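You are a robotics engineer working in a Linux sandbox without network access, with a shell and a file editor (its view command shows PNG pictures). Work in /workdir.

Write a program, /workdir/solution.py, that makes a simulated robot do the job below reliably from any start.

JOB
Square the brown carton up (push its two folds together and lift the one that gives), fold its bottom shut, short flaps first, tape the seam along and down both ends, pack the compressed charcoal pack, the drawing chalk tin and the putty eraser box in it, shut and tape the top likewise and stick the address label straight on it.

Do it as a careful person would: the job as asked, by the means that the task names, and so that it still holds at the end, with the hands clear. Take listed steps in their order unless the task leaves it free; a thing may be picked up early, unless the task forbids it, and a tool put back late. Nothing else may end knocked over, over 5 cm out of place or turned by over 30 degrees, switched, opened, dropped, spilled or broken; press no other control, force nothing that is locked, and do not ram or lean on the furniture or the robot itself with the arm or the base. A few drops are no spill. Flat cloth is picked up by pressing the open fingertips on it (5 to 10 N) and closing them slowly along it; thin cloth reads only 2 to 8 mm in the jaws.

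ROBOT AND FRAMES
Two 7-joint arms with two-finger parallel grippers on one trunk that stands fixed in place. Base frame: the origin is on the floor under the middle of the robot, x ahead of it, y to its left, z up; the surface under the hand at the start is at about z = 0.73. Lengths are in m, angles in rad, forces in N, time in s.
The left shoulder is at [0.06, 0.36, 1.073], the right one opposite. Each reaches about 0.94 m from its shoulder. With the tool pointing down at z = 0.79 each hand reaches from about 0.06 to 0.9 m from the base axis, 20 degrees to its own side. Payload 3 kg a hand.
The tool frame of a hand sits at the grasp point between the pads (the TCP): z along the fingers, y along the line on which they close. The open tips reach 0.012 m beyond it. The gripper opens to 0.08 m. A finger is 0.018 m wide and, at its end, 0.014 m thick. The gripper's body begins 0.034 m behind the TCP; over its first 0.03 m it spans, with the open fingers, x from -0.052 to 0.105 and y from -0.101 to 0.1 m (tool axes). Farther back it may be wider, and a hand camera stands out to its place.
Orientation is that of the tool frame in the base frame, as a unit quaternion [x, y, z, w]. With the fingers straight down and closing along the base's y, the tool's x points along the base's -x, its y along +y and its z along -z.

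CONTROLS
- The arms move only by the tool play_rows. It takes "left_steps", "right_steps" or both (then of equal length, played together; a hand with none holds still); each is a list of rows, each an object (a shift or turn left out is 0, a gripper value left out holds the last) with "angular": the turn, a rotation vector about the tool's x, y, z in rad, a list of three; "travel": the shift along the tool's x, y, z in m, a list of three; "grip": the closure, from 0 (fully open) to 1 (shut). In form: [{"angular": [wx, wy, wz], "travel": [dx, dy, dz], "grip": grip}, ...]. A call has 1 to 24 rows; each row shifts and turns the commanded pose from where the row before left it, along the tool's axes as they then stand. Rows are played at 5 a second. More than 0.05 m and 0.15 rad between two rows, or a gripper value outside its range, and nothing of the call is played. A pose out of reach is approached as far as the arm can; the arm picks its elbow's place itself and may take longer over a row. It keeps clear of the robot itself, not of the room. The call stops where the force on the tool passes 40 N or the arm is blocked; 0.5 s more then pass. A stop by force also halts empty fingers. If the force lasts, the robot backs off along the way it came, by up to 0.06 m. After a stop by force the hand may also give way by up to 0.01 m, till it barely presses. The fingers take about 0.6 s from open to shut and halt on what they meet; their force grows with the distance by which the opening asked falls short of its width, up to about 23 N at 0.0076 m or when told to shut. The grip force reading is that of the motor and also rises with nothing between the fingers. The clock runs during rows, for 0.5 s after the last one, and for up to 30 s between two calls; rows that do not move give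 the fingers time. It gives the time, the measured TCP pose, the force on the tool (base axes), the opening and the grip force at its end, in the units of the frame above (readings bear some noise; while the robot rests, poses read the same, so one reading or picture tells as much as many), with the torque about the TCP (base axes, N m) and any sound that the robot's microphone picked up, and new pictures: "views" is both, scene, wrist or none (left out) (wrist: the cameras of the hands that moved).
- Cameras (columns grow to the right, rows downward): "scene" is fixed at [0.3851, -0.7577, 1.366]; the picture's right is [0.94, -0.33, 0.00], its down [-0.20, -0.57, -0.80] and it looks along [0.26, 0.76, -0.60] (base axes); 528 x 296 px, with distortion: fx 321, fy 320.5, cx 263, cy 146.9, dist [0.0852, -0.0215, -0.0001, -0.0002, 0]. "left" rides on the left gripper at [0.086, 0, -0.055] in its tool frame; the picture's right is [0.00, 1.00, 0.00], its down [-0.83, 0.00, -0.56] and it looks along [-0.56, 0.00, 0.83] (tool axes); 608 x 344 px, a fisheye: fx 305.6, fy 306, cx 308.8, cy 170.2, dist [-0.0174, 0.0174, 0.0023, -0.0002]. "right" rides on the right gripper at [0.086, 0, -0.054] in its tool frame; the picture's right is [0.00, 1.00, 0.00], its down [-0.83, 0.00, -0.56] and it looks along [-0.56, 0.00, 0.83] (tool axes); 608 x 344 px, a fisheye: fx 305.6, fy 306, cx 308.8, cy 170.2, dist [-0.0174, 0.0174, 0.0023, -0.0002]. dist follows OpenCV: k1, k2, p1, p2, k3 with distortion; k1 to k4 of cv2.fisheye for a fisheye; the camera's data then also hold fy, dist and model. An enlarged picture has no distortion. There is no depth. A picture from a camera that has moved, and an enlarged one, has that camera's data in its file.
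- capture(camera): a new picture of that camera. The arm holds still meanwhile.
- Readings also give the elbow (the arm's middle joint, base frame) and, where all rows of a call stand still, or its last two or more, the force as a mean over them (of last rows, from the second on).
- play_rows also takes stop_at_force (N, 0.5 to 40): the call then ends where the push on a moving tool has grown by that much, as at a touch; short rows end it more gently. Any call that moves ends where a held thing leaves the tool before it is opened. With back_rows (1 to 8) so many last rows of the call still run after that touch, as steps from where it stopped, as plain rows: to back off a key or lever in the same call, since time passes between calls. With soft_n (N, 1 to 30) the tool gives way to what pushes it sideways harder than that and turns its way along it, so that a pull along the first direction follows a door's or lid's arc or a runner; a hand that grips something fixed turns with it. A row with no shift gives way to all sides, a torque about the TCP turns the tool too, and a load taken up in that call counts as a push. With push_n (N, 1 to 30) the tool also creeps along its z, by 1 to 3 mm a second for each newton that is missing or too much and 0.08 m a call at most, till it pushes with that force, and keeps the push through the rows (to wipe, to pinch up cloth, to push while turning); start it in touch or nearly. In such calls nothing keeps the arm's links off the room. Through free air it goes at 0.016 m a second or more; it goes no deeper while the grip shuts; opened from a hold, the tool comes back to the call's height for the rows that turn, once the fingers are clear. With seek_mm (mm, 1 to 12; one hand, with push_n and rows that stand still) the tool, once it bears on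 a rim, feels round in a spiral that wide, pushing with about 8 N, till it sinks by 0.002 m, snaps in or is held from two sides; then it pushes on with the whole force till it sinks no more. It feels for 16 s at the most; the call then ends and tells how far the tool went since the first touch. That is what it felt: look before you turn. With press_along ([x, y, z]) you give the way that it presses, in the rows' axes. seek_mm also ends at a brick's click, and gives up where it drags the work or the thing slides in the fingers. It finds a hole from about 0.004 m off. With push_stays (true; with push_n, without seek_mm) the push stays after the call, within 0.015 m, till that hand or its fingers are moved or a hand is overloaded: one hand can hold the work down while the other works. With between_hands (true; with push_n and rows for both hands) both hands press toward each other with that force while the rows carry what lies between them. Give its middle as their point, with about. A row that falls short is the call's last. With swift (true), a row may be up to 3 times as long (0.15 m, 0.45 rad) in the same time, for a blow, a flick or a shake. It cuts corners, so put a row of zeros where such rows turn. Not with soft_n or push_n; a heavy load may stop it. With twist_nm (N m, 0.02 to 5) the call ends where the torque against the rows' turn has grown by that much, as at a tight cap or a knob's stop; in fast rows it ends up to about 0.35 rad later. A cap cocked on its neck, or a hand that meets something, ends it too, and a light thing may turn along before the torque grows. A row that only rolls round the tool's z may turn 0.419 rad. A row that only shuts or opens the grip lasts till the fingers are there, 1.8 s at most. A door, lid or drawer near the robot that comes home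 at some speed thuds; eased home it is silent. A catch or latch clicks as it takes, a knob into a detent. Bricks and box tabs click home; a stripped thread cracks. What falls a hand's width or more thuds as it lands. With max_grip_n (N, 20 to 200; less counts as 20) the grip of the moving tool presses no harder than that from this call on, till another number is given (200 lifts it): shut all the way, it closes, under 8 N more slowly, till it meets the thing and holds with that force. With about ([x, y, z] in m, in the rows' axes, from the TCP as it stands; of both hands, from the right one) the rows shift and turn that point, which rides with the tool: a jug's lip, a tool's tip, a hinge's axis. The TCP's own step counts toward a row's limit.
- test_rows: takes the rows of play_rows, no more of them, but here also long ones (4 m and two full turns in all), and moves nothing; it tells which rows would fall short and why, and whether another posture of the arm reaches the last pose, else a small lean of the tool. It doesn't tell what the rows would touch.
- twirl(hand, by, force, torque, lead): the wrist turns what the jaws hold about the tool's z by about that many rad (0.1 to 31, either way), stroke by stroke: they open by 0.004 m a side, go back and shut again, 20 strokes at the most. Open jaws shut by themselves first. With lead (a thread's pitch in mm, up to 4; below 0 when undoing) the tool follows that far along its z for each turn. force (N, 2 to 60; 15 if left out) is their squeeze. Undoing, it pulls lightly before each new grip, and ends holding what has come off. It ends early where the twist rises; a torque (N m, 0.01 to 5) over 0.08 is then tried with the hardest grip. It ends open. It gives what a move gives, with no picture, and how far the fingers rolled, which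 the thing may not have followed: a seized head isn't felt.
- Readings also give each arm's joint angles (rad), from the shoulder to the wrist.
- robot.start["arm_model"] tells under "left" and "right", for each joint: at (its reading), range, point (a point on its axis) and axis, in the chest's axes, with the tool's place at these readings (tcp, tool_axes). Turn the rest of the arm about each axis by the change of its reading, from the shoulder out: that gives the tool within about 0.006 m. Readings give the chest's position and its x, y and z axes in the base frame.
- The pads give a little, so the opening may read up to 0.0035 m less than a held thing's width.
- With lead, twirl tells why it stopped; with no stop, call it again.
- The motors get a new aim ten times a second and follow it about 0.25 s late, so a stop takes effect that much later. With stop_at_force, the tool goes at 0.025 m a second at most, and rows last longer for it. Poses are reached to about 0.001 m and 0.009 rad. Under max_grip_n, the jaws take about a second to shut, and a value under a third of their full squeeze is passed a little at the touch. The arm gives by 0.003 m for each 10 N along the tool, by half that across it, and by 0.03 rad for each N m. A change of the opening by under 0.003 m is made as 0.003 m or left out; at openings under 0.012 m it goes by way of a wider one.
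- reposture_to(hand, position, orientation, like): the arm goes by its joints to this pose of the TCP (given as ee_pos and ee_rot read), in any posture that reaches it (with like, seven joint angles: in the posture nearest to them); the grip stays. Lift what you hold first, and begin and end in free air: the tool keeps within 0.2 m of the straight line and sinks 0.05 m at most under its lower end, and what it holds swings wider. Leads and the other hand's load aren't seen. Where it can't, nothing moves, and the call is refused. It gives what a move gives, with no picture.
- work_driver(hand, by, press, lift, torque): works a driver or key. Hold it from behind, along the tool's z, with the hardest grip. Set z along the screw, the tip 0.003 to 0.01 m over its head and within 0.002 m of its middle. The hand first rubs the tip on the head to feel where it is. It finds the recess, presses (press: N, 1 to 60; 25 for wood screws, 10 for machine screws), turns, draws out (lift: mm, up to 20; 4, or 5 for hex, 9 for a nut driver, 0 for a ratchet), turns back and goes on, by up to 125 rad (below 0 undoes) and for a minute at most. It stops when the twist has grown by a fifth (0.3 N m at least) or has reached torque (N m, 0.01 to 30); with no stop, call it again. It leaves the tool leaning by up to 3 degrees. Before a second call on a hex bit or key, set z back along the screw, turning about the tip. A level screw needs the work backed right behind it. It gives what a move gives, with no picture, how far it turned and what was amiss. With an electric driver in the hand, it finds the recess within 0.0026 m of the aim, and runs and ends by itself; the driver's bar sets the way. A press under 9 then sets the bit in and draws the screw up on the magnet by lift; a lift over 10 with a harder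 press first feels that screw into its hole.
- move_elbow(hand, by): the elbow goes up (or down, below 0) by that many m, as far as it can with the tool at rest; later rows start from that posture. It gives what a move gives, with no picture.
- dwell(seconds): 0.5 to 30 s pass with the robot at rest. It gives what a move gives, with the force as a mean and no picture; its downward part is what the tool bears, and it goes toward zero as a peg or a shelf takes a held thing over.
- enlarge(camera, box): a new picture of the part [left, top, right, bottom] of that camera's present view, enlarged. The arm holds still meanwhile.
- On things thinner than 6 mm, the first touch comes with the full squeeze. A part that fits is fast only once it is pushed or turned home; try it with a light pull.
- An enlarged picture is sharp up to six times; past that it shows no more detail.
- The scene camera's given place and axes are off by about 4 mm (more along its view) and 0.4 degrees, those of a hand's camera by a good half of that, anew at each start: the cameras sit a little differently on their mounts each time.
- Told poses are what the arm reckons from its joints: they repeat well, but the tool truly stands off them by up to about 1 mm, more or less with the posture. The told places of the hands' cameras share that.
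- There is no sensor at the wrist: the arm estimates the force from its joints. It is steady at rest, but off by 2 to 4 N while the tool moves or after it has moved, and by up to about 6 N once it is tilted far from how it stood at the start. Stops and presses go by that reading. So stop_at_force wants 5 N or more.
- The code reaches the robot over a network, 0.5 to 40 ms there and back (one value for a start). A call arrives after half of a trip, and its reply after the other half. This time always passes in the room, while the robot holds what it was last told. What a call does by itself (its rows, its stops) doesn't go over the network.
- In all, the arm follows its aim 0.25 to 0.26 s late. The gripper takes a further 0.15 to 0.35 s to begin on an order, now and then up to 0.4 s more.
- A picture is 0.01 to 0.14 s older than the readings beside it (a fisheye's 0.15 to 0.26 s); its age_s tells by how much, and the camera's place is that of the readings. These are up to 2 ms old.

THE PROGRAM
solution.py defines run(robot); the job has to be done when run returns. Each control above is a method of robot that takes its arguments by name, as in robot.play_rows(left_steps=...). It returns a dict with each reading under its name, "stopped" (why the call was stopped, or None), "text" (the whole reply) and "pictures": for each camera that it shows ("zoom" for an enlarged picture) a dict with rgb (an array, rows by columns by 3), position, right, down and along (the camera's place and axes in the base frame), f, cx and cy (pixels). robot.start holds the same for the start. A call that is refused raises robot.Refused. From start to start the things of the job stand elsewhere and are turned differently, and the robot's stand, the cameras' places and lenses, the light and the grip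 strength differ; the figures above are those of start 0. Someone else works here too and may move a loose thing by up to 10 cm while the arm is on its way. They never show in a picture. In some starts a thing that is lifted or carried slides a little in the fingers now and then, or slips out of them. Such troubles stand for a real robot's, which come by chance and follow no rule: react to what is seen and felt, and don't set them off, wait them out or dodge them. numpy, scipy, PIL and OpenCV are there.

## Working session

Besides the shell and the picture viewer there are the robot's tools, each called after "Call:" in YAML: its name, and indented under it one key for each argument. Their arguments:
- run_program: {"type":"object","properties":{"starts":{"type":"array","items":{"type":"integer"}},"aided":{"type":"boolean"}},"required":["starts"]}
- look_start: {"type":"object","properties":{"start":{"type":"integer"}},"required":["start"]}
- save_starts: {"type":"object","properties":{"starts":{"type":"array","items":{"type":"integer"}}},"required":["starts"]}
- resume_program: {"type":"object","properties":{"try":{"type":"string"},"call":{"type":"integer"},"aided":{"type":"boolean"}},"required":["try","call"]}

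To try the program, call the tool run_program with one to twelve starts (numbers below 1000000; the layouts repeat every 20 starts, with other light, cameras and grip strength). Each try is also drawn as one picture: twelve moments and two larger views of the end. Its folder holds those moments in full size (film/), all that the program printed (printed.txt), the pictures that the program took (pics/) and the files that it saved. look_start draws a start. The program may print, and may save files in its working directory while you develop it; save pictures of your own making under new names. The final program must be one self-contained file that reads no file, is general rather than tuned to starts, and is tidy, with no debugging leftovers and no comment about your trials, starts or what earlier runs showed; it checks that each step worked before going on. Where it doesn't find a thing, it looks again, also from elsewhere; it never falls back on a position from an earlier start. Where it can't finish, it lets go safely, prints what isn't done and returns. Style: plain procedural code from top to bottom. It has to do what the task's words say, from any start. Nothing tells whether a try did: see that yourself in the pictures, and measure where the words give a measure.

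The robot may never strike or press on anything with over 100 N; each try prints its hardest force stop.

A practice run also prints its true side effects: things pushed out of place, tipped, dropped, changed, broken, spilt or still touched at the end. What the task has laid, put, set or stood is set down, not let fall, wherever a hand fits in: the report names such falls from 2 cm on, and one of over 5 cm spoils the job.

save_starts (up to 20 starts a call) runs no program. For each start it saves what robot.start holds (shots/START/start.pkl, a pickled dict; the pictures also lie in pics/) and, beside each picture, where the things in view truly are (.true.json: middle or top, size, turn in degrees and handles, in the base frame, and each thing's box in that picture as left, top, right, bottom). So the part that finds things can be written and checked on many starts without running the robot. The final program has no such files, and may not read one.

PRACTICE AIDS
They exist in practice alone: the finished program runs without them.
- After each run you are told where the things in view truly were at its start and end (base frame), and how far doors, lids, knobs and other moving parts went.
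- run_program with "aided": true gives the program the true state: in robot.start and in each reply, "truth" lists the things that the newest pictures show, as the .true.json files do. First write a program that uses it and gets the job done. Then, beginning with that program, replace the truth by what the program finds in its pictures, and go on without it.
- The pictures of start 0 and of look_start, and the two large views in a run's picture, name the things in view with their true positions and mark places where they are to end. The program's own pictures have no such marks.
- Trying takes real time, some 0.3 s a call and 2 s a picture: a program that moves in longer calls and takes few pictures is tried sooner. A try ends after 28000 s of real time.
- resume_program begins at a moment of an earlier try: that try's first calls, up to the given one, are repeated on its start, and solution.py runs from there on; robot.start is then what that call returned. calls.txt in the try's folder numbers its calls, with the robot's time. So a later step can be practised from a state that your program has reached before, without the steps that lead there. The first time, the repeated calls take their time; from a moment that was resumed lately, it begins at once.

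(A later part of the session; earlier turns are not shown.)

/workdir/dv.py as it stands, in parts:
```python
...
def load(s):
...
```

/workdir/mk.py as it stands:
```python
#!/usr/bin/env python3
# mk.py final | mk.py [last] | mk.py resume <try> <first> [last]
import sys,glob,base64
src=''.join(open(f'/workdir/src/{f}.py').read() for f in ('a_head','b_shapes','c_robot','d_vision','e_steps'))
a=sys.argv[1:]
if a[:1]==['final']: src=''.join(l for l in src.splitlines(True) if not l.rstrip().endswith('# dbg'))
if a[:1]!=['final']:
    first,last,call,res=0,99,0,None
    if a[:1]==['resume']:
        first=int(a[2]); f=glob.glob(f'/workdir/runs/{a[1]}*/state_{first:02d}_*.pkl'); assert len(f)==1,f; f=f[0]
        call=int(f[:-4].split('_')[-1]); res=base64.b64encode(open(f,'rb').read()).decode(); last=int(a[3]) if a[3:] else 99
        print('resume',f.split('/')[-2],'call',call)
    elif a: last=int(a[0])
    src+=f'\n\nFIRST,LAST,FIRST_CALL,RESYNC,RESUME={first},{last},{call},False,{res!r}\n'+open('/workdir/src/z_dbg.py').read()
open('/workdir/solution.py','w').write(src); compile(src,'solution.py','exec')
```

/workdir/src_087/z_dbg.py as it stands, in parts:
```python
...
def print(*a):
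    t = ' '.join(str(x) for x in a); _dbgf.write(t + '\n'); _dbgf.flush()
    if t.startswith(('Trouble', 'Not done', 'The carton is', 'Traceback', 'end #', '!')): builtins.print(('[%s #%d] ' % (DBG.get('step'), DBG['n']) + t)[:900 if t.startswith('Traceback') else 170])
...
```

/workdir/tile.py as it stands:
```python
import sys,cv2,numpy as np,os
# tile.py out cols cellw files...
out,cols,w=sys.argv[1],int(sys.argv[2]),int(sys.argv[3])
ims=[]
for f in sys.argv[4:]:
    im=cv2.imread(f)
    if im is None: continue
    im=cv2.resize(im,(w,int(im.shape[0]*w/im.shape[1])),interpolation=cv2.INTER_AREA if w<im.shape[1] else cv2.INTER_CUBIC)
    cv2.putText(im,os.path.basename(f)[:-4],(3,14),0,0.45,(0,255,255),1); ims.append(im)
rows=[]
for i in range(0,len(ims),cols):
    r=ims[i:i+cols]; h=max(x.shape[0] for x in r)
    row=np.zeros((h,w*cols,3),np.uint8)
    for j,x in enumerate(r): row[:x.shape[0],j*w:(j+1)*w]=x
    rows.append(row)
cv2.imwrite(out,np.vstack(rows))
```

Call:
run_program:
  starts: [40,41,52,53,54,55]

```text
start 40: the program ran to its end; ended at 756 s after 417 calls; force stops 0; side effects: none; picture: runs/088_start40/film.png
truly, at the start (base frame, m): brown carton middle [0.591, -0.132, 0.732], turned -59.0 degrees; compressed charcoal pack middle [0.611, 0.18, 0.76], turned -89.0 degrees; brown carton inside top [0.557, -0.152, 0.813], turned -59.0 degrees; drawing chalk tin middle [0.521, 0.193, 0.759], turned -89.0 degrees; putty eraser box middle [0.533, 0.079, 0.765], turned 1.0 degrees; address label middle [0.722, 0.11, 0.805], turned -103.0 degrees; brown carton left bottom flap middle [0.505, -0.149, 0.738], turned to 0.0 degrees (shut 90.0, open 0.0); brown carton front bottom flap middle [0.517, -0.177, 0.732],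 turned to 0.0 degrees (shut 90.0, open 0.0); order board middle [0.567, 0.149, 0.746], turned -89.0 degrees; label feeder middle [0.747, 0.104, 0.767], turned -103.0 degrees; brown carton left wall middle [0.576, -0.106, 0.738], turned to 2.0 degrees (shut 90.0, open 0.0); brown carton back bottom flap middle [0.6, -0.313, 0.741], turned to 0.0 degrees (shut 90.0, open 0.0); brown carton back wall middle [0.674, -0.269, 0.741], turned to 178.0 degrees (shut 90.0, open 0.0); brown carton left top flap middle [0.646, -0.063, 0.738], turned to 0.0 degrees (shut 90.0, open 0.0); brown carton front top flap middle [0.665, -0.087, 0.732], turned to 0.0 degrees (shut 90.0, open 0.0); brown carton back top flap middle [0.748, -0.224, 0.741], turned to 0.0 degrees (shut 90.0, open 0.0)
truly, at the end (base frame, m): brown carton middle [0.622, -0.253, 0.777], turned 180.0 degrees; address label middle [0.616, -0.131, 0.825], turned -90.0 degrees; order board middle [0.567, 0.149, 0.746], turned -89.0 degrees; red tape gun middle [0.662, -0.511, 0.759], turned 3.0 degrees; brown carton back top flap middle [0.616, -0.13, 0.823], turned to 90.3 degrees (shut 90.0, open 0.0); brown carton back wall middle [0.616, -0.089, 0.777], turned to 92.3 degrees (shut 90.0, open 0.0); label feeder middle [0.747, 0.104, 0.767], turned -103.0 degrees; brown carton right top flap middle [0.548, -0.169, 0.819], turned to 90.0 degrees (shut 90.0, open 0.0)
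truly, parts that move: brown carton left bottom flap turns from 90 (shut) to 0 (open) degrees: 0 at the start, 0 to 148.3 on the way, 89.7 at the end; brown carton front bottom flap turns from 90 (shut) to 0 (open) degrees: 0 at the start, 0 to 90.3 on the way, 90 at the end; brown carton left wall turns from 90 (shut) to 0 (open) degrees: 2 at the start, 2 to 135 on the way, 87.7 at the end; brown carton back bottom flap turns from 90 (shut) to 0 (open) degrees: 0 at the start, -2.3 to 90.3 on the way, 90 at the end; brown carton back wall turns from 90 (shut) to 0 (open) degrees: 178 at the start, 45 to 178 on the way, 92.3 at the end; brown carton left top flap turns from 90 (shut) to 0 (open) degrees: 0 at the start, 0 to 149.5 on the way, 90.2 at the end; brown carton front top flap turns from 90 (shut) to 0 (open) degrees: 0 at the start, -85.5 to 90.3 on the way, 90.2 at the end; brown carton back top flap turns from 90 (shut) to 0 (open) degrees: 0 at the start, -85.4 to 90.3 on the way, 90.3 at the end
The carton is packed, taped and labelled.

start 41: the program ran to its end; ended at 929 s after 514 calls; force stops 0; side effects: none; picture: runs/088_start41/film.png
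truly, at the start (base frame, m): brown carton middle [0.594, -0.054, 0.732], turned -89.0 degrees; compressed charcoal pack middle [0.602, 0.25, 0.76], turned -99.0 degrees; brown carton inside top [0.554, -0.054, 0.813], turned -89.0 degrees; drawing chalk tin middle [0.515, 0.278, 0.759], turned -99.0 degrees; putty eraser box middle [0.508, 0.163, 0.765], turned -9.0 degrees; address label middle [0.739, 0.126, 0.805], turned -60.0 degrees; brown carton back top flap middle [0.682, -0.212, 0.741], turned to 0.0 degrees (shut 90.0, open 0.0); brown carton back wall middle [0.596, -0.214, 0.741], turned to 178.0 degrees (shut 90.0, open 0.0); order board middle [0.553, 0.227, 0.746], turned -99.0 degrees; red tape gun middle [0.611, -0.414, 0.759], turned 8.0 degrees; brown carton back bottom flap middle [0.509, -0.215, 0.741], turned to 0.0 degrees (shut 90.0, open 0.0); brown carton front top flap middle [0.68, -0.053, 0.732], turned to 0.0 degrees (shut 90.0, open 0.0); brown carton left top flap middle [0.676, -0.022, 0.738], turned to 0.0 degrees (shut 90.0, open 0.0); brown carton left wall middle [0.593, -0.024, 0.738], turned to 2.0 degrees (shut 90.0, open 0.0); brown carton front bottom flap middle [0.507, -0.055, 0.732], turned to 0.0 degrees (shut 90.0, open 0.0); brown carton left bottom flap middle [0.511, -0.025, 0.738], turned to 0.0 degrees (shut 90.0, open 0.0)
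truly, at the end (base frame, m): brown carton middle [0.616, -0.252, 0.777], turned 180.0 degrees; address label middle [0.614, -0.132, 0.825], turned -90.0 degrees; order board middle [0.553, 0.227, 0.746], turned -99.0 degrees; red tape gun middle [0.614, -0.412, 0.759], turned 8.0 degrees; brown carton back top flap middle [0.612, -0.129, 0.823], turned to 90.3 degrees (shut 90.0, open 0.0); brown carton back wall middle [0.612, -0.088, 0.777], turned to 92.0 degrees (shut 90.0, open 0.0); brown carton right top flap middle [0.543, -0.168, 0.819], turned to 90.0 degrees (shut 90.0, open 0.0); label feeder middle [0.762, 0.139, 0.767], turned -59.0 degrees
truly, parts that move: brown carton back top flap turns from 90 (shut) to 0 (open) degrees: 0 at the start, -84.7 to 90.3 on the way, 90.3 at the end; brown carton back wall turns from 90 (shut) to 0 (open) degrees: 178 at the start, 45 to 178 on the way, 92 at the end; brown carton back bottom flap turns from 90 (shut) to 0 (open) degrees: 0 at the start, -2.3 to 90.3 on the way, 90 at the end; brown carton front top flap turns from 90 (shut) to 0 (open) degrees: 0 at the start, -85.5 to 90.3 on the way, 90.2 at the end; brown carton left top flap turns from 90 (shut) to 0 (open) degrees: 0 at the start, 0 to 149 on the way, 90 at the end; brown carton left wall turns from 90 (shut) to 0 (open) degrees: 2 at the start, 2 to 135 on the way, 88 at the end; brown carton front bottom flap turns from 90 (shut) to 0 (open) degrees: 0 at the start, 0 to 90.3 on the way, 90 at the end; brown carton left bottom flap turns from 90 (shut) to 0 (open) degrees: 0 at the start, 0 to 147.2 on the way, 89.7 at the end
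Trouble: the tape gun has slid in the jaws
Trouble: the tape gun slipped out of the jaws
Trouble: the tape gun has slid in the jaws
The carton is packed, taped and labelled.

start 52: the program ran to its end; ended at 862 s after 470 calls; force stops 2, the hardest at 40 N; side effects: parcel label is still touched; picture: runs/088_start52/film.png
truly, at the start (base frame, m): brown carton middle [0.537, -0.163, 0.732], turned -90.0 degrees; compressed charcoal pack middle [0.551, 0.132, 0.76], turned -88.0 degrees; brown carton inside top [0.498, -0.163, 0.813], turned -90.0 degrees; drawing chalk tin middle [0.461, 0.143, 0.759], turned -88.0 degrees; putty eraser box middle [0.475, 0.029, 0.765], turned 2.0 degrees; address label middle [0.655, 0.07, 0.805], turned -87.0 degrees; brown carton back wall middle [0.538, -0.323, 0.741], turned to 178.0 degrees (shut 90.0, open 0.0); brown carton back bottom flap middle [0.451, -0.323, 0.741], turned to 0.0 degrees (shut 90.0, open 0.0); brown carton left wall middle [0.537, -0.133, 0.738], turned to 2.0 degrees (shut 90.0, open 0.0); brown carton front bottom flap middle [0.451, -0.163, 0.732], turned to 0.0 degrees (shut 90.0, open 0.0); brown carton left bottom flap middle [0.455, -0.133, 0.738], turned to 0.0 degrees (shut 90.0, open 0.0); brown carton right wall middle [0.538, -0.353, 0.735], turned to 2.0 degrees (shut 90.0, open 0.0); brown carton right bottom flap middle [0.455, -0.353, 0.735], turned to -0.0 degrees (shut 90.0, open 0.0); brown carton back top flap middle [0.624, -0.323, 0.741], turned to 0.0 degrees (shut 90.0, open 0.0); brown carton front top flap middle [0.623, -0.163, 0.732], turned to 0.0 degrees (shut 90.0, open 0.0); brown carton left top flap middle [0.619, -0.133, 0.738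], turned to 0.0 degrees (shut 90.0, open 0.0)
truly, at the end (base frame, m): brown carton middle [0.624, -0.302, 0.777], turned -180.0 degrees; address label middle [0.482, 0.16, 1.043], turned 0.0 degrees; order board middle [0.508, 0.1, 0.746], turned -88.0 degrees; red tape gun middle [0.588, -0.536, 0.759], turned 2.0 degrees; label feeder middle [0.683, 0.071, 0.767], turned -87.0 degrees; brown carton front top flap middle [0.624, -0.262, 0.823], turned to 90.3 degrees (shut 90.0, open 0.0)
truly, parts that move: brown carton back wall turns from 90 (shut) to 0 (open) degrees: 178 at the start, 45 to 178 on the way, 92.3 at the end; brown carton back bottom flap turns from 90 (shut) to 0 (open) degrees: 0 at the start, -2.5 to 90.3 on the way, 90 at the end; brown carton left wall turns from 90 (shut) to 0 (open) degrees: 2 at the start, 2 to 135 on the way, 87.7 at the end; brown carton front bottom flap turns from 90 (shut) to 0 (open) degrees: 0 at the start, -0.3 to 90.3 on the way, 90 at the end; brown carton left bottom flap turns from 90 (shut) to 0 (open) degrees: 0 at the start, 0 to 148.2 on the way, 89.7 at the end; brown carton right wall turns from 90 (shut) to 0 (open) degrees: 2 at the start, 2 to 135 on the way, 87.7 at the end; brown carton right bottom flap turns from 90 (shut) to 0 (open) degrees: -0 at the start, -0 to 150.7 on the way, 89.7 at the end; brown carton back top flap turns from 90 (shut) to 0 (open) degrees: 0 at the start, -84.7 to 90.3 on the way, 90.3 at the end
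Trouble: a hand met something beside the flat carton
Trouble: a hand met something beside the flat carton
Trouble: a hand met something beside the flat carton
Trouble: stopped in row 4 (left hand): the force on the tool passed its limit at 40 N (the readings are from after the stop); the commanded pose is now the measured one
Trouble: stopped in row 1 (left hand): the force on the tool passed its limit at 40 N (the readings are from after the stop); the commanded pose is now the measured one
Trouble: the address label is not to be seen
Trouble: the address label is not to be seen
Trouble: the address label is not to be seen
Not done: stick the label on; put the tape gun back; take the hands clear

start 53: the program ran to its end; ended at 758 s after 418 calls; force stops 0; side effects: none; picture: runs/088_start53/film.png
truly, at the start (base frame, m): brown carton middle [0.54, -0.111, 0.732], turned -78.0 degrees; compressed charcoal pack middle [0.543, 0.183, 0.76], turned -83.0 degrees; brown carton inside top [0.502, -0.12, 0.813], turned -78.0 degrees; drawing chalk tin middle [0.452, 0.187, 0.759], turned -83.0 degrees; putty eraser box middle [0.476, 0.074, 0.765], turned 7.0 degrees; address label middle [0.684, 0.141, 0.805], turned -97.0 degrees; brown carton back bottom flap middle [0.49, -0.286, 0.741], turned to 0.0 degrees (shut 90.0, open 0.0); label feeder middle [0.709, 0.138, 0.767], turned -97.0 degrees; brown carton back wall middle [0.575, -0.267, 0.741], turned to 178.0 degrees (shut 90.0, open 0.0); brown carton back top flap middle [0.659, -0.249, 0.741], turned to 0.0 degrees (shut 90.0, open 0.0); brown carton front bottom flap middle [0.456, -0.13, 0.732], turned to 0.0 degrees (shut 90.0, open 0.0); order board middle [0.502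, 0.148, 0.746], turned -83.0 degrees; brown carton left bottom flap middle [0.453, -0.099, 0.738], turned to 0.0 degrees (shut 90.0, open 0.0); brown carton left wall middle [0.534, -0.082, 0.738], turned to 2.0 degrees (shut 90.0, open 0.0); brown carton front top flap middle [0.625, -0.092, 0.732], turned to 0.0 degrees (shut 90.0, open 0.0); brown carton left top flap middle [0.614, -0.064, 0.738], turned to 0.0 degrees (shut 90.0, open 0.0)
truly, at the end (base frame, m): brown carton middle [0.624, -0.267, 0.777], turned 180.0 degrees; address label middle [0.619, -0.145, 0.825], turned -90.0 degrees; order board middle [0.502, 0.148, 0.746], turned -83.0 degrees; red tape gun middle [0.626, -0.523, 0.759], turned 28.0 degrees; label feeder middle [0.71, 0.138, 0.767], turned -97.0 degrees; brown carton back top flap middle [0.618, -0.145, 0.823], turned to 90.3 degrees (shut 90.0, open 0.0); brown carton back wall middle [0.618, -0.104, 0.777], turned to 92.4 degrees (shut 90.0, open 0.0); brown carton right top flap middle [0.55, -0.184, 0.819], turned to 90.0 degrees (shut 90.0, open 0.0)
truly, parts that move: brown carton back bottom flap turns from 90 (shut) to 0 (open) degrees: 0 at the start, -2.3 to 90.3 on the way, 90 at the end; brown carton back wall turns from 90 (shut) to 0 (open) degrees: 178 at the start, 45 to 178 on the way, 92.4 at the end; brown carton back top flap turns from 90 (shut) to 0 (open) degrees: 0 at the start, -84.8 to 90.3 on the way, 90.3 at the end; brown carton front bottom flap turns from 90 (shut) to 0 (open) degrees: 0 at the start, 0 to 90.3 on the way, 90 at the end; brown carton left bottom flap turns from 90 (shut) to 0 (open) degrees: 0 at the start, 0 to 147.1 on the way, 89.7 at the end; brown carton left wall turns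 from 90 (shut) to 0 (open) degrees: 2 at the start, 2 to 135 on the way, 87.6 at the end; brown carton front top flap turns from 90 (shut) to 0 (open) degrees: 0 at the start, -86 to 90.3 on the way, 90.2 at the end; brown carton left top flap turns from 90 (shut) to 0 (open) degrees: 0 at the start, 0 to 148.4 on the way, 90 at the end
The carton is packed, taped and labelled.

start 54: the program ran to its end; ended at 1109 s after 589 calls; force stops 0; side effects: none; picture: runs/088_start54/film.png
truly, at the start (base frame, m): brown carton middle [0.643, -0.105, 0.732], turned -90.0 degrees; compressed charcoal pack middle [0.626, 0.267, 0.76], turned -90.0 degrees; brown carton inside top [0.603, -0.105, 0.813], turned -90.0 degrees; drawing chalk tin middle [0.536, 0.282, 0.759], turned -90.0 degrees; putty eraser box middle [0.546, 0.167, 0.765], turned 0.0 degrees; address label middle [0.76, 0.14, 0.805], turned -90.0 degrees; brown carton back wall middle [0.643, -0.265, 0.741], turned to 178.0 degrees (shut 90.0, open 0.0); brown carton back bottom flap middle [0.557, -0.265, 0.741], turned to 0.0 degrees (shut 90.0, open 0.0); brown carton right wall middle [0.643, -0.295, 0.735], turned to 2.0 degrees (shut 90.0, open 0.0); brown carton right bottom flap middle [0.561, -0.295, 0.735], turned to -0.0 degrees (shut 90.0, open 0.0); brown carton back top flap middle [0.729, -0.265, 0.741], turned to 0.0 degrees (shut 90.0, open 0.0); brown carton front bottom flap middle [0.557, -0.105, 0.732], turned to 0.0 degrees (shut 90.0, open 0.0); brown carton left wall middle [0.643, -0.075, 0.738], turned to 2.0 degrees (shut 90.0, open 0.0); brown carton left bottom flap middle [0.561, -0.075, 0.738], turned to 0.0 degrees (shut 90.0, open 0.0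); brown carton right top flap middle [0.726, -0.295, 0.735], turned to -0.0 degrees (shut 90.0, open 0.0); brown carton front top flap middle [0.729, -0.105, 0.732], turned to 0.0 degrees (shut 90.0, open 0.0)
truly, at the end (base frame, m): brown carton middle [0.625, -0.253, 0.777], turned 180.0 degrees; address label middle [0.613, -0.131, 0.825], turned -90.0 degrees; order board middle [0.581, 0.237, 0.746], turned -90.0 degrees; red tape gun middle [0.674, -0.493, 0.759], turned 11.0 degrees; brown carton back top flap middle [0.618, -0.13, 0.823], turned to 90.3 degrees (shut 90.0, open 0.0); brown carton back wall middle [0.618, -0.089, 0.777], turned to 92.4 degrees (shut 90.0, open 0.0); brown carton right top flap middle [0.55, -0.169, 0.819], turned to 90.0 degrees (shut 90.0, open 0.0)
truly, parts that move: brown carton back wall turns from 90 (shut) to 0 (open) degrees: 178 at the start, 45 to 178 on the way, 92.4 at the end; brown carton back bottom flap turns from 90 (shut) to 0 (open) degrees: 0 at the start, -2.4 to 90.3 on the way, 90 at the end; brown carton right wall turns from 90 (shut) to 0 (open) degrees: 2 at the start, 2 to 135 on the way, 87.6 at the end; brown carton right bottom flap turns from 90 (shut) to 0 (open) degrees: -0 at the start, -0 to 149 on the way, 89.7 at the end; brown carton back top flap turns from 90 (shut) to 0 (open) degrees: 0 at the start, -85.3 to 90.3 on the way, 90.3 at the end; brown carton front bottom flap turns from 90 (shut) to 0 (open) degrees: 0 at the start, 0 to 90.3 on the way, 90 at the end; brown carton left wall turns from 90 (shut) to 0 (open) degrees: 2 at the start, 2 to 135 on the way, 87.6 at the end; brown carton left bottom flap turns from 90 (shut) to 0 (open) degrees: 0 at the start, 0 to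 146.9 on the way, 89.7 at the end
Trouble: the tape gun slipped out of the jaws
Trouble: the charcoal pack slipped out of the jaws
Trouble: the tape gun has slid in the jaws
Trouble: the tape gun slipped out of the jaws
Trouble: the tape gun has slid in the jaws
The carton is packed, taped and labelled.

start 55: the program crashed; ended at 3 s after 3 calls; force stops 0; side effects: none; picture: runs/088_start55/film.png
truly, at the start (base frame, m): brown carton middle [0.638, -0.183, 0.732], turned -75.0 degrees; compressed charcoal pack middle [0.643, 0.151, 0.76], turned -79.0 degrees; brown carton inside top [0.6, -0.193, 0.813], turned -75.0 degrees; drawing chalk tin middle [0.552, 0.148, 0.759], turned -79.0 degrees; putty eraser box middle [0.584, 0.037, 0.765], turned 11.0 degrees; address label middle [0.772, 0.076, 0.805], turned -80.0 degrees; brown carton front bottom flap middle [0.554, -0.205, 0.732], turned to 0.0 degrees (shut 90.0, open 0.0); brown carton back bottom flap middle [0.595, -0.36, 0.741], turned to 0.0 degrees (shut 90.0, open 0.0); brown carton left bottom flap middle [0.55, -0.175, 0.738], turned to 0.0 degrees (shut 90.0, open 0.0); order board middle [0.605, 0.113, 0.746], turned -79.0 degrees; brown carton right bottom flap middle [0.607, -0.388, 0.735], turned to -0.0 degrees (shut 90.0, open 0.0); brown carton left wall middle [0.63, -0.154, 0.738], turned to 2.0 degrees (shut 90.0, open 0.0); brown carton back wall middle [0.679, -0.338, 0.741], turned to 178.0 degrees (shut 90.0, open 0.0); brown carton left top flap middle [0.71, -0.133, 0.738], turned to 0.0 degrees (shut 90.0, open 0.0); brown carton front top flap middle [0.721, -0.161, 0.732], turned to 0.0 degrees (shut 90.0, open 0.0); brown carton back top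 flap middle [0.762, -0.316, 0.741], turned to 0.0 degrees (shut 90.0, open 0.0)
truly, at the end (base frame, m): compressed charcoal pack middle [0.643, 0.151, 0.76], turned -79.0 degrees; brown carton inside top [0.6, -0.193, 0.813], turned -75.0 degrees; drawing chalk tin middle [0.552, 0.148, 0.759], turned -79.0 degrees; putty eraser box middle [0.584, 0.037, 0.765], turned 11.0 degrees; address label middle [0.772, 0.076, 0.805], turned -80.0 degrees; brown carton left bottom flap middle [0.55, -0.175, 0.738], turned to 0.0 degrees (shut 90.0, open 0.0); brown carton front bottom flap middle [0.554, -0.205, 0.732], turned to 0.0 degrees (shut 90.0, open 0.0)
truly, parts that move: brown carton front bottom flap turns from 90 (shut) to 0 (open) degrees: 0 at the start, 0 to 0 on the way, 0 at the end; brown carton back bottom flap turns from 90 (shut) to 0 (open) degrees: 0 at the start, 0 to 0 on the way, 0 at the end; brown carton left bottom flap turns from 90 (shut) to 0 (open) degrees: 0 at the start, 0 to 0 on the way, 0 at the end; brown carton right bottom flap turns from 90 (shut) to 0 (open) degrees: -0 at the start, -0 to -0 on the way, -0 at the end; brown carton left wall turns from 90 (shut) to 0 (open) degrees: 2 at the start, 2 to 2 on the way, 2 at the end; brown carton back wall turns from 90 (shut) to 0 (open) degrees: 178 at the start, 178 to 178 on the way, 178 at the end; brown carton left top flap turns from 90 (shut) to 0 (open) degrees: 0 at the start, 0 to 0 on the way, 0 at the end; brown carton front top flap turns from 90 (shut) to 0 (open) degrees: 0 at the start, 0 to 0 on the way, 0 at the end
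Traceback (most recent call last):
  File "solution.py", line 1491, in run
    if not attempt(step):
           ~~~~~~~^^^^^^
  File "solution.py", line 1479, in attempt
    trouble = trouble_in(step)
  File "solution.py", line 1468, in trouble_in
    step()
    ~~~~^^
  File "solution.py", line 764, in survey
    overview = pictures(HANDS)
  File "solution.py", line 675, in pictures
    return [make_view(hand, call("capture", camera=hand)["pictures"][hand], tool(hand), reading(hand, "opening"))
            ~~~~~~~~~^^^^^^^^^^^^^^^^^^^^^^^^^^^^^^^^^^^^^^^^^^^^^^^^^^^^^^^^^^^^^^^^^^^^^^^^^^^^^^^^^^^^^^^^^^^^
  File "solution.py", line 526, in make_view
    logs = logs - STATE["green"][hand]
                  ~~~~~~~~~~~~~~^^^^^^
KeyError: 'right'
```

```bash
cd /workdir; ls runs/088_start55/pics; python3 tile.py v/a.png 2 608 runs/088_start55/pics/00[0-9]_{left,right}.png
```

```text
000_left.json
000_left.png
000_right.json
000_right.png
000_scene.json
000_scene.png
002_left.json
002_left.png
003_right.json
003_right.png
```

View /workdir/v/a.png

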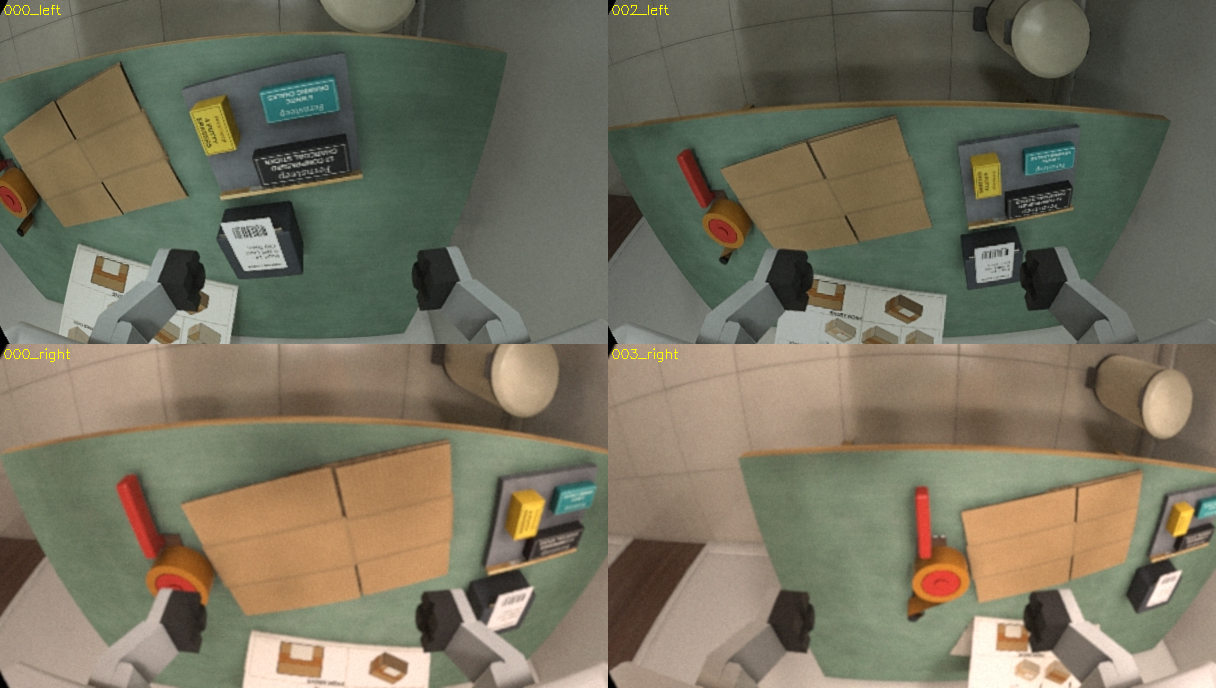

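View /workdir/runs/088_start52/film.png

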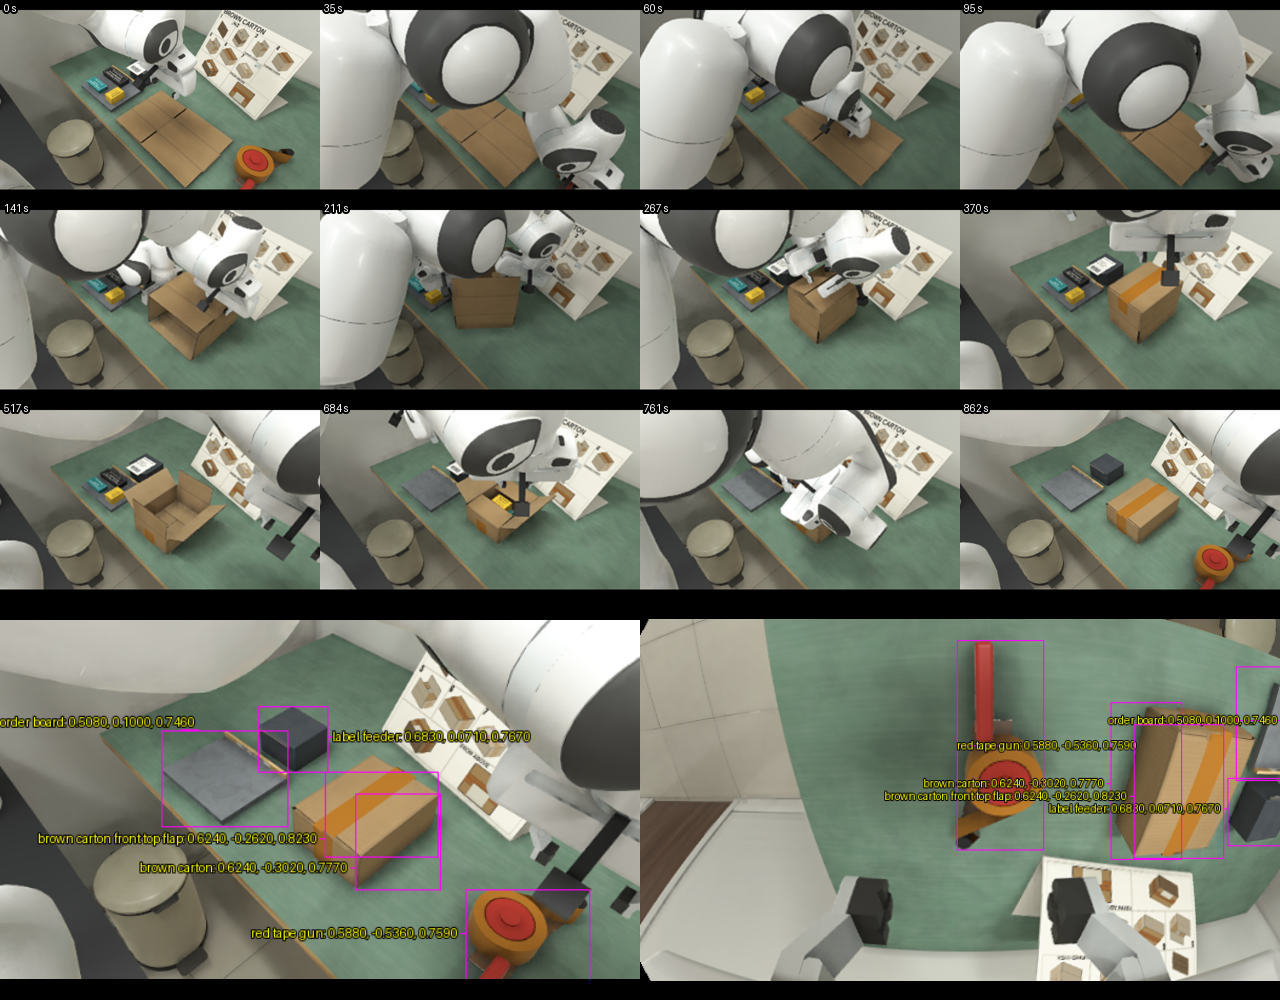

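```bash
cd /workdir; python3 mk.py; grep -n "" runs/088_start52/calls.txt | sed -n '425,470p' | awk '{printf "%s %s %s; ", $1,$2,$4}'; echo; ls runs/088_start52/pics | grep png | tail -22 | tr '\n' ' '
```

```text
425:425 784.8 play_rows; 426:426 786.1 play_rows; 427:427 787.2 play_rows; 428:428 790.2 reposture_to; 429:429 793.7 play_rows; 430:430 793.7 capture; 431:431 793.7 capture; 432:432 797.2 play_rows; 433:433 800.3 play_rows; 434:434 800.3 capture; 435:435 804.9 play_rows; 436:436 804.9 capture; 437:437 805.9 play_rows; 438:438 807.2 play_rows; 439:439 808.8 play_rows; 440:440 809.9 play_rows; 441:441 811.4 play_rows; 442:442 813.7 reposture_to; 443:443 815.6 play_rows; 444:444 818.1 play_rows; 445:445 818.1 capture; 446:446 821.4 play_rows; 447:447 821.4 capture; 448:448 825.3 play_rows; 449:449 825.3 capture; 450:450 827.0 play_rows; 451:451 829.0 reposture_to; 452:452 831.0 play_rows; 453:453 833.5 play_rows; 454:454 833.5 capture; 455:455 836.7 play_rows; 456:456 836.7 capture; 457:457 840.6 play_rows; 458:458 840.7 capture; 459:459 842.4 play_rows; 460:460 844.4 reposture_to; 461:461 846.3 play_rows; 462:462 848.8 play_rows; 463:463 848.8 capture; 464:464 852.1 play_rows; 465:465 852.1 capture; 466:466 856.0 play_rows; 467:467 856.0 capture; 468:468 857.6 play_rows; 469:469 859.6 reposture_to; 470:470 861.5 play_rows; 
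425_right.png 432_left.png 433_right.png 435_left.png 436_right.png 440_right.png 445_right.png 449_right.png 453_right.png 481_left.png 482_right.png 485_left.png 488_left.png 497_left.png 499_left.png 501_left.png 506_left.png 508_left.png 510_left.png 516_left.png 518_left.png 520_left.png 
```

Call:
save_starts:
  starts: [55,1001,1002,1003,1004,1005,1006,1007,1008,1009,1010,1011,1012,1013,1014,1015,1016,1017,1018,1019]

```text
shots/55: start.pkl, pics/000_scene.true.json, pics/000_right.true.json, pics/000_left.true.json
shots/1001: start.pkl, pics/000_scene.true.json, pics/000_right.true.json, pics/000_left.true.json
shots/1002: start.pkl, pics/000_scene.true.json, pics/000_right.true.json, pics/000_left.true.json
shots/1003: start.pkl, pics/000_scene.true.json, pics/000_right.true.json, pics/000_left.true.json
shots/1004: start.pkl, pics/000_scene.true.json, pics/000_right.true.json, pics/000_left.true.json
shots/1005: start.pkl, pics/000_scene.true.json, pics/000_right.true.json, pics/000_left.true.json
shots/1006: start.pkl, pics/000_scene.true.json, pics/000_right.true.json, pics/000_left.true.json
shots/1007: start.pkl, pics/000_scene.true.json, pics/000_right.true.json, pics/000_left.true.json
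shots/1008: start.pkl, pics/000_scene.true.json, pics/000_right.true.json, pics/000_left.true.json
shots/1009: start.pkl, pics/000_scene.true.json, pics/000_right.true.json, pics/000_left.true.json
shots/1010: start.pkl, pics/000_scene.true.json, pics/000_right.true.json, pics/000_left.true.json
shots/1011: start.pkl, pics/000_scene.true.json, pics/000_right.true.json, pics/000_left.true.json
shots/1012: start.pkl, pics/000_scene.true.json, pics/000_right.true.json, pics/000_left.true.json
shots/1013: start.pkl, pics/000_scene.true.json, pics/000_right.true.json, pics/000_left.true.json
shots/1014: start.pkl, pics/000_scene.true.json, pics/000_right.true.json, pics/000_left.true.json
shots/1015: start.pkl, pics/000_scene.true.json, pics/000_right.true.json, pics/000_left.true.json
shots/1016: start.pkl, pics/000_scene.true.json, pics/000_right.true.json, pics/000_left.true.json
shots/1017: start.pkl, pics/000_scene.true.json, pics/000_right.true.json, pics/000_left.true.json
shots/1018: start.pkl, pics/000_scene.true.json, pics/000_right.true.json, pics/000_left.true.json
shots/1019: start.pkl, pics/000_scene.true.json, pics/000_right.true.json, pics/000_left.true.json
```

Call:
save_starts:
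  starts: [1020,1021,1022,1023,1024,1025,1026,1027,1028,1029,1030,1031,1032,1033,1034,1035,1036,1037,1038,1039]

```text
shots/1020: start.pkl, pics/000_scene.true.json, pics/000_right.true.json, pics/000_left.true.json
shots/1021: start.pkl, pics/000_scene.true.json, pics/000_right.true.json, pics/000_left.true.json
shots/1022: start.pkl, pics/000_scene.true.json, pics/000_right.true.json, pics/000_left.true.json
shots/1023: start.pkl, pics/000_scene.true.json, pics/000_right.true.json, pics/000_left.true.json
shots/1024: start.pkl, pics/000_scene.true.json, pics/000_right.true.json, pics/000_left.true.json
shots/1025: start.pkl, pics/000_scene.true.json, pics/000_right.true.json, pics/000_left.true.json
shots/1026: start.pkl, pics/000_scene.true.json, pics/000_right.true.json, pics/000_left.true.json
shots/1027: start.pkl, pics/000_scene.true.json, pics/000_right.true.json, pics/000_left.true.json
shots/1028: start.pkl, pics/000_scene.true.json, pics/000_right.true.json, pics/000_left.true.json
shots/1029: start.pkl, pics/000_scene.true.json, pics/000_right.true.json, pics/000_left.true.json
shots/1030: start.pkl, pics/000_scene.true.json, pics/000_right.true.json, pics/000_left.true.json
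shots/1031: start.pkl, pics/000_scene.true.json, pics/000_right.true.json, pics/000_left.true.json
shots/1032: start.pkl, pics/000_scene.true.json, pics/000_right.true.json, pics/000_left.true.json
shots/1033: start.pkl, pics/000_scene.true.json, pics/000_right.true.json, pics/000_left.true.json
shots/1034: start.pkl, pics/000_scene.true.json, pics/000_right.true.json, pics/000_left.true.json
shots/1035: start.pkl, pics/000_scene.true.json, pics/000_right.true.json, pics/000_left.true.json
shots/1036: start.pkl, pics/000_scene.true.json, pics/000_right.true.json, pics/000_left.true.json
shots/1037: start.pkl, pics/000_scene.true.json, pics/000_right.true.json, pics/000_left.true.json
shots/1038: start.pkl, pics/000_scene.true.json, pics/000_right.true.json, pics/000_left.true.json
shots/1039: start.pkl, pics/000_scene.true.json, pics/000_right.true.json, pics/000_left.true.json
```

Call:
run_program:
  starts: [52]
  aided: true

```text
start 52: the program ran to its end; ended at 767 s after 418 calls; force stops 0; side effects: none; picture: runs/091_start52/film.png
truly, at the start (base frame, m): brown carton middle [0.537, -0.163, 0.732], turned -90.0 degrees; compressed charcoal pack middle [0.551, 0.132, 0.76], turned -88.0 degrees; brown carton inside top [0.498, -0.163, 0.813], turned -90.0 degrees; drawing chalk tin middle [0.461, 0.143, 0.759], turned -88.0 degrees; putty eraser box middle [0.475, 0.029, 0.765], turned 2.0 degrees; address label middle [0.655, 0.07, 0.805], turned -87.0 degrees; brown carton back wall middle [0.538, -0.323, 0.741], turned to 178.0 degrees (shut 90.0, open 0.0); brown carton back bottom flap middle [0.451, -0.323, 0.741], turned to 0.0 degrees (shut 90.0, open 0.0); brown carton left wall middle [0.537, -0.133, 0.738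], turned to 2.0 degrees (shut 90.0, open 0.0); brown carton front bottom flap middle [0.451, -0.163, 0.732], turned to 0.0 degrees (shut 90.0, open 0.0); brown carton left bottom flap middle [0.455, -0.133, 0.738], turned to 0.0 degrees (shut 90.0, open 0.0); brown carton right wall middle [0.538, -0.353, 0.735], turned to 2.0 degrees (shut 90.0, open 0.0); brown carton right bottom flap middle [0.455, -0.353, 0.735], turned to -0.0 degrees (shut 90.0, open 0.0); brown carton back top flap middle [0.624, -0.323, 0.741], turned to 0.0 degrees (shut 90.0, open 0.0); brown carton front top flap middle [0.623, -0.163, 0.732], turned to 0.0 degrees (shut 90.0, open 0.0); brown carton left top flap middle [0.619, -0.133, 0.738], turned to 0.0 degrees (shut 90.0, open 0.0)
truly, at the end (base frame, m): brown carton middle [0.627, -0.302, 0.777], turned -179.0 degrees; address label middle [0.619, -0.18, 0.825], turned -89.0 degrees; order board middle [0.508, 0.1, 0.746], turned -88.0 degrees; red tape gun middle [0.587, -0.536, 0.759], turned 2.0 degrees; label feeder middle [0.688, 0.07, 0.767], turned -87.0 degrees; brown carton front top flap middle [0.627, -0.261, 0.823], turned to 90.2 degrees (shut 90.0, open 0.0)
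truly, parts that move: brown carton back wall turns from 90 (shut) to 0 (open) degrees: 178 at the start, 45 to 178 on the way, 92.4 at the end; brown carton back bottom flap turns from 90 (shut) to 0 (open) degrees: 0 at the start, -2.4 to 90.3 on the way, 90 at the end; brown carton left wall turns from 90 (shut) to 0 (open) degrees: 2 at the start, 2 to 135 on the way, 87.6 at the end; brown carton front bottom flap turns from 90 (shut) to 0 (open) degrees: 0 at the start, -0.2 to 90.3 on the way, 90 at the end; brown carton left bottom flap turns from 90 (shut) to 0 (open) degrees: 0 at the start, 0 to 149.7 on the way, 89.7 at the end; brown carton right wall turns from 90 (shut) to 0 (open) degrees: 2 at the start, 2 to 135 on the way, 87.6 at the end; brown carton right bottom flap turns from 90 (shut) to 0 (open) degrees: -0 at the start, -0 to 150 on the way, 89.7 at the end; brown carton back top flap turns from 90 (shut) to 0 (open) degrees: 0 at the start, -85.7 to 90.3 on the way, 90.3 at the end
[3 #43] Trouble: a hand met something beside the flat carton
[18 #418] The carton is packed, taped and labelled.
[18 #418] end #418 t767 cpu 16
```

```bash
cd /workdir; ./lg 091_start52 40 52 | cut -c1-230; grep "places\|mounts" runs/091_start52/dbg.txt; python3 - <<'E'
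import pickle,glob
last=None
for f in sorted(glob.glob('runs/091_start52/view*.pkl')):
    t=pickle.load(open(f,'rb'))['truth'].get('label feeder')
    if t and (t['centre'],t['yaw'])!=last: last=(t['centre'],t['yaw']); print(f[-7:-4],t['centre'],t['yaw'],t['size'])
E
grep "^==" runs/091_start52/dbg.txt | awk '{printf "%s:%s ",$2,$(NF-1)}'; python3 tile.py v/a.png 2 608 runs/088_start52/pics/{499,501,506,508}_left.png
```

```text
42 t74 travel:476| L[0.6223,-0.1045,0.769] F[0.9,-0.3,0.8] o0.0499 R[0.618,-0.4969,0.7854] F[1.3,0.1,0.1] o0.0499 | lw=2 c[0.62,-0.235,0.732] y-90 t0 | 
43 t75 break_folds_open:894| L[0.622,-0.1048,0.7517] F[0.3,-0.3,0.6] o0.0499 R[0.6185,-0.4986,0.7636] F[0.2,-1.0,0.8] o0.0499 | lw=2 c[0.62,-0.235,0.732] y-90 t0 | stopped in row 1 (left hand): the force on the tool changed by as 
44 t76 let_go:1439| L[0.622,-0.1004,0.7908] F[0.8,0.3,0.2] o0.0499 R[0.6184,-0.5113,0.8011] F[0.8,-0.9,0.5] o0.0499 | lw=2 c[0.62,-0.235,0.732] y-90 t0 | 
45 t78 straighten:456| L[0.6234,-0.0974,1.059] F[1.6,0.8,0.3] o0.0499 | lw=2 c[0.62,-0.235,0.732] y-90 t0 | 
46 t81 repo straighten:459| L[0.4799,0.1602,1.0999] F[-0.8,0.2,1.5] o0.0499 | lw=2 c[0.62,-0.235,0.732] y-90 t0 | 
47 t84 travel:476| L[0.4801,0.1597,1.0999] F[1.0,0.5,0.6] o0.0499 R[0.4808,-0.5794,1.1006] F[0.8,0.2,0.2] o0.0499 | c[0.62,-0.235,0.732] y-90 t0 | 
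48 t87 travel:476| L[0.4687,-0.1637,1.0292] F[0.4,-0.1,1.1] o0.0499 R[0.4673,-0.466,1.0281] F[0.0,-0.5,0.8] o0.0499 | lw=2 c[0.62,-0.235,0.732] y-90 t0 | 
51 t88 straighten:456| R[0.4674,-0.4659,1.0604] F[0.8,0.0,-0.1] o0.0499 | lw=2 c[0.62,-0.235,0.732] y-90 t0 | 
52 t90 repo straighten:459| R[0.4672,-0.4658,1.0605] F[0.1,-0.5,0.8] o0.0499 | lw=2 c[0.62,-0.235,0.732] y-90 t0 | 
  mounts [[-1.6, -1.0, 1.5, -0.2, 0.1, -0.2], [-1.0, 1.0, -3.7, -0.0, 0.1, -0.3]]
  places {'flat': (0.62, -0.315), 'folding': (0.59, -0.16), 'taping': (0.62, -0.22), 'packing': (0.56, -0.225), 'turned': (0.56, -0.295), 'aside': (0.6, -0.722)}
009 [0.681, 0.071, 0.767] -87.0 [0.12, 0.118, 0.075]
417 [0.688, 0.07, 0.767] -87.0 [0.12, 0.118, 0.075]
0:#0 1:#10 2:#24 3:#24 4:#72 5:#90 6:#112 7:#134 8:#183 9:#198 10:#222 11:#242 12:#259 13:#276 14:#311 15:#333 16:#382 17:#413 18:#417 
```

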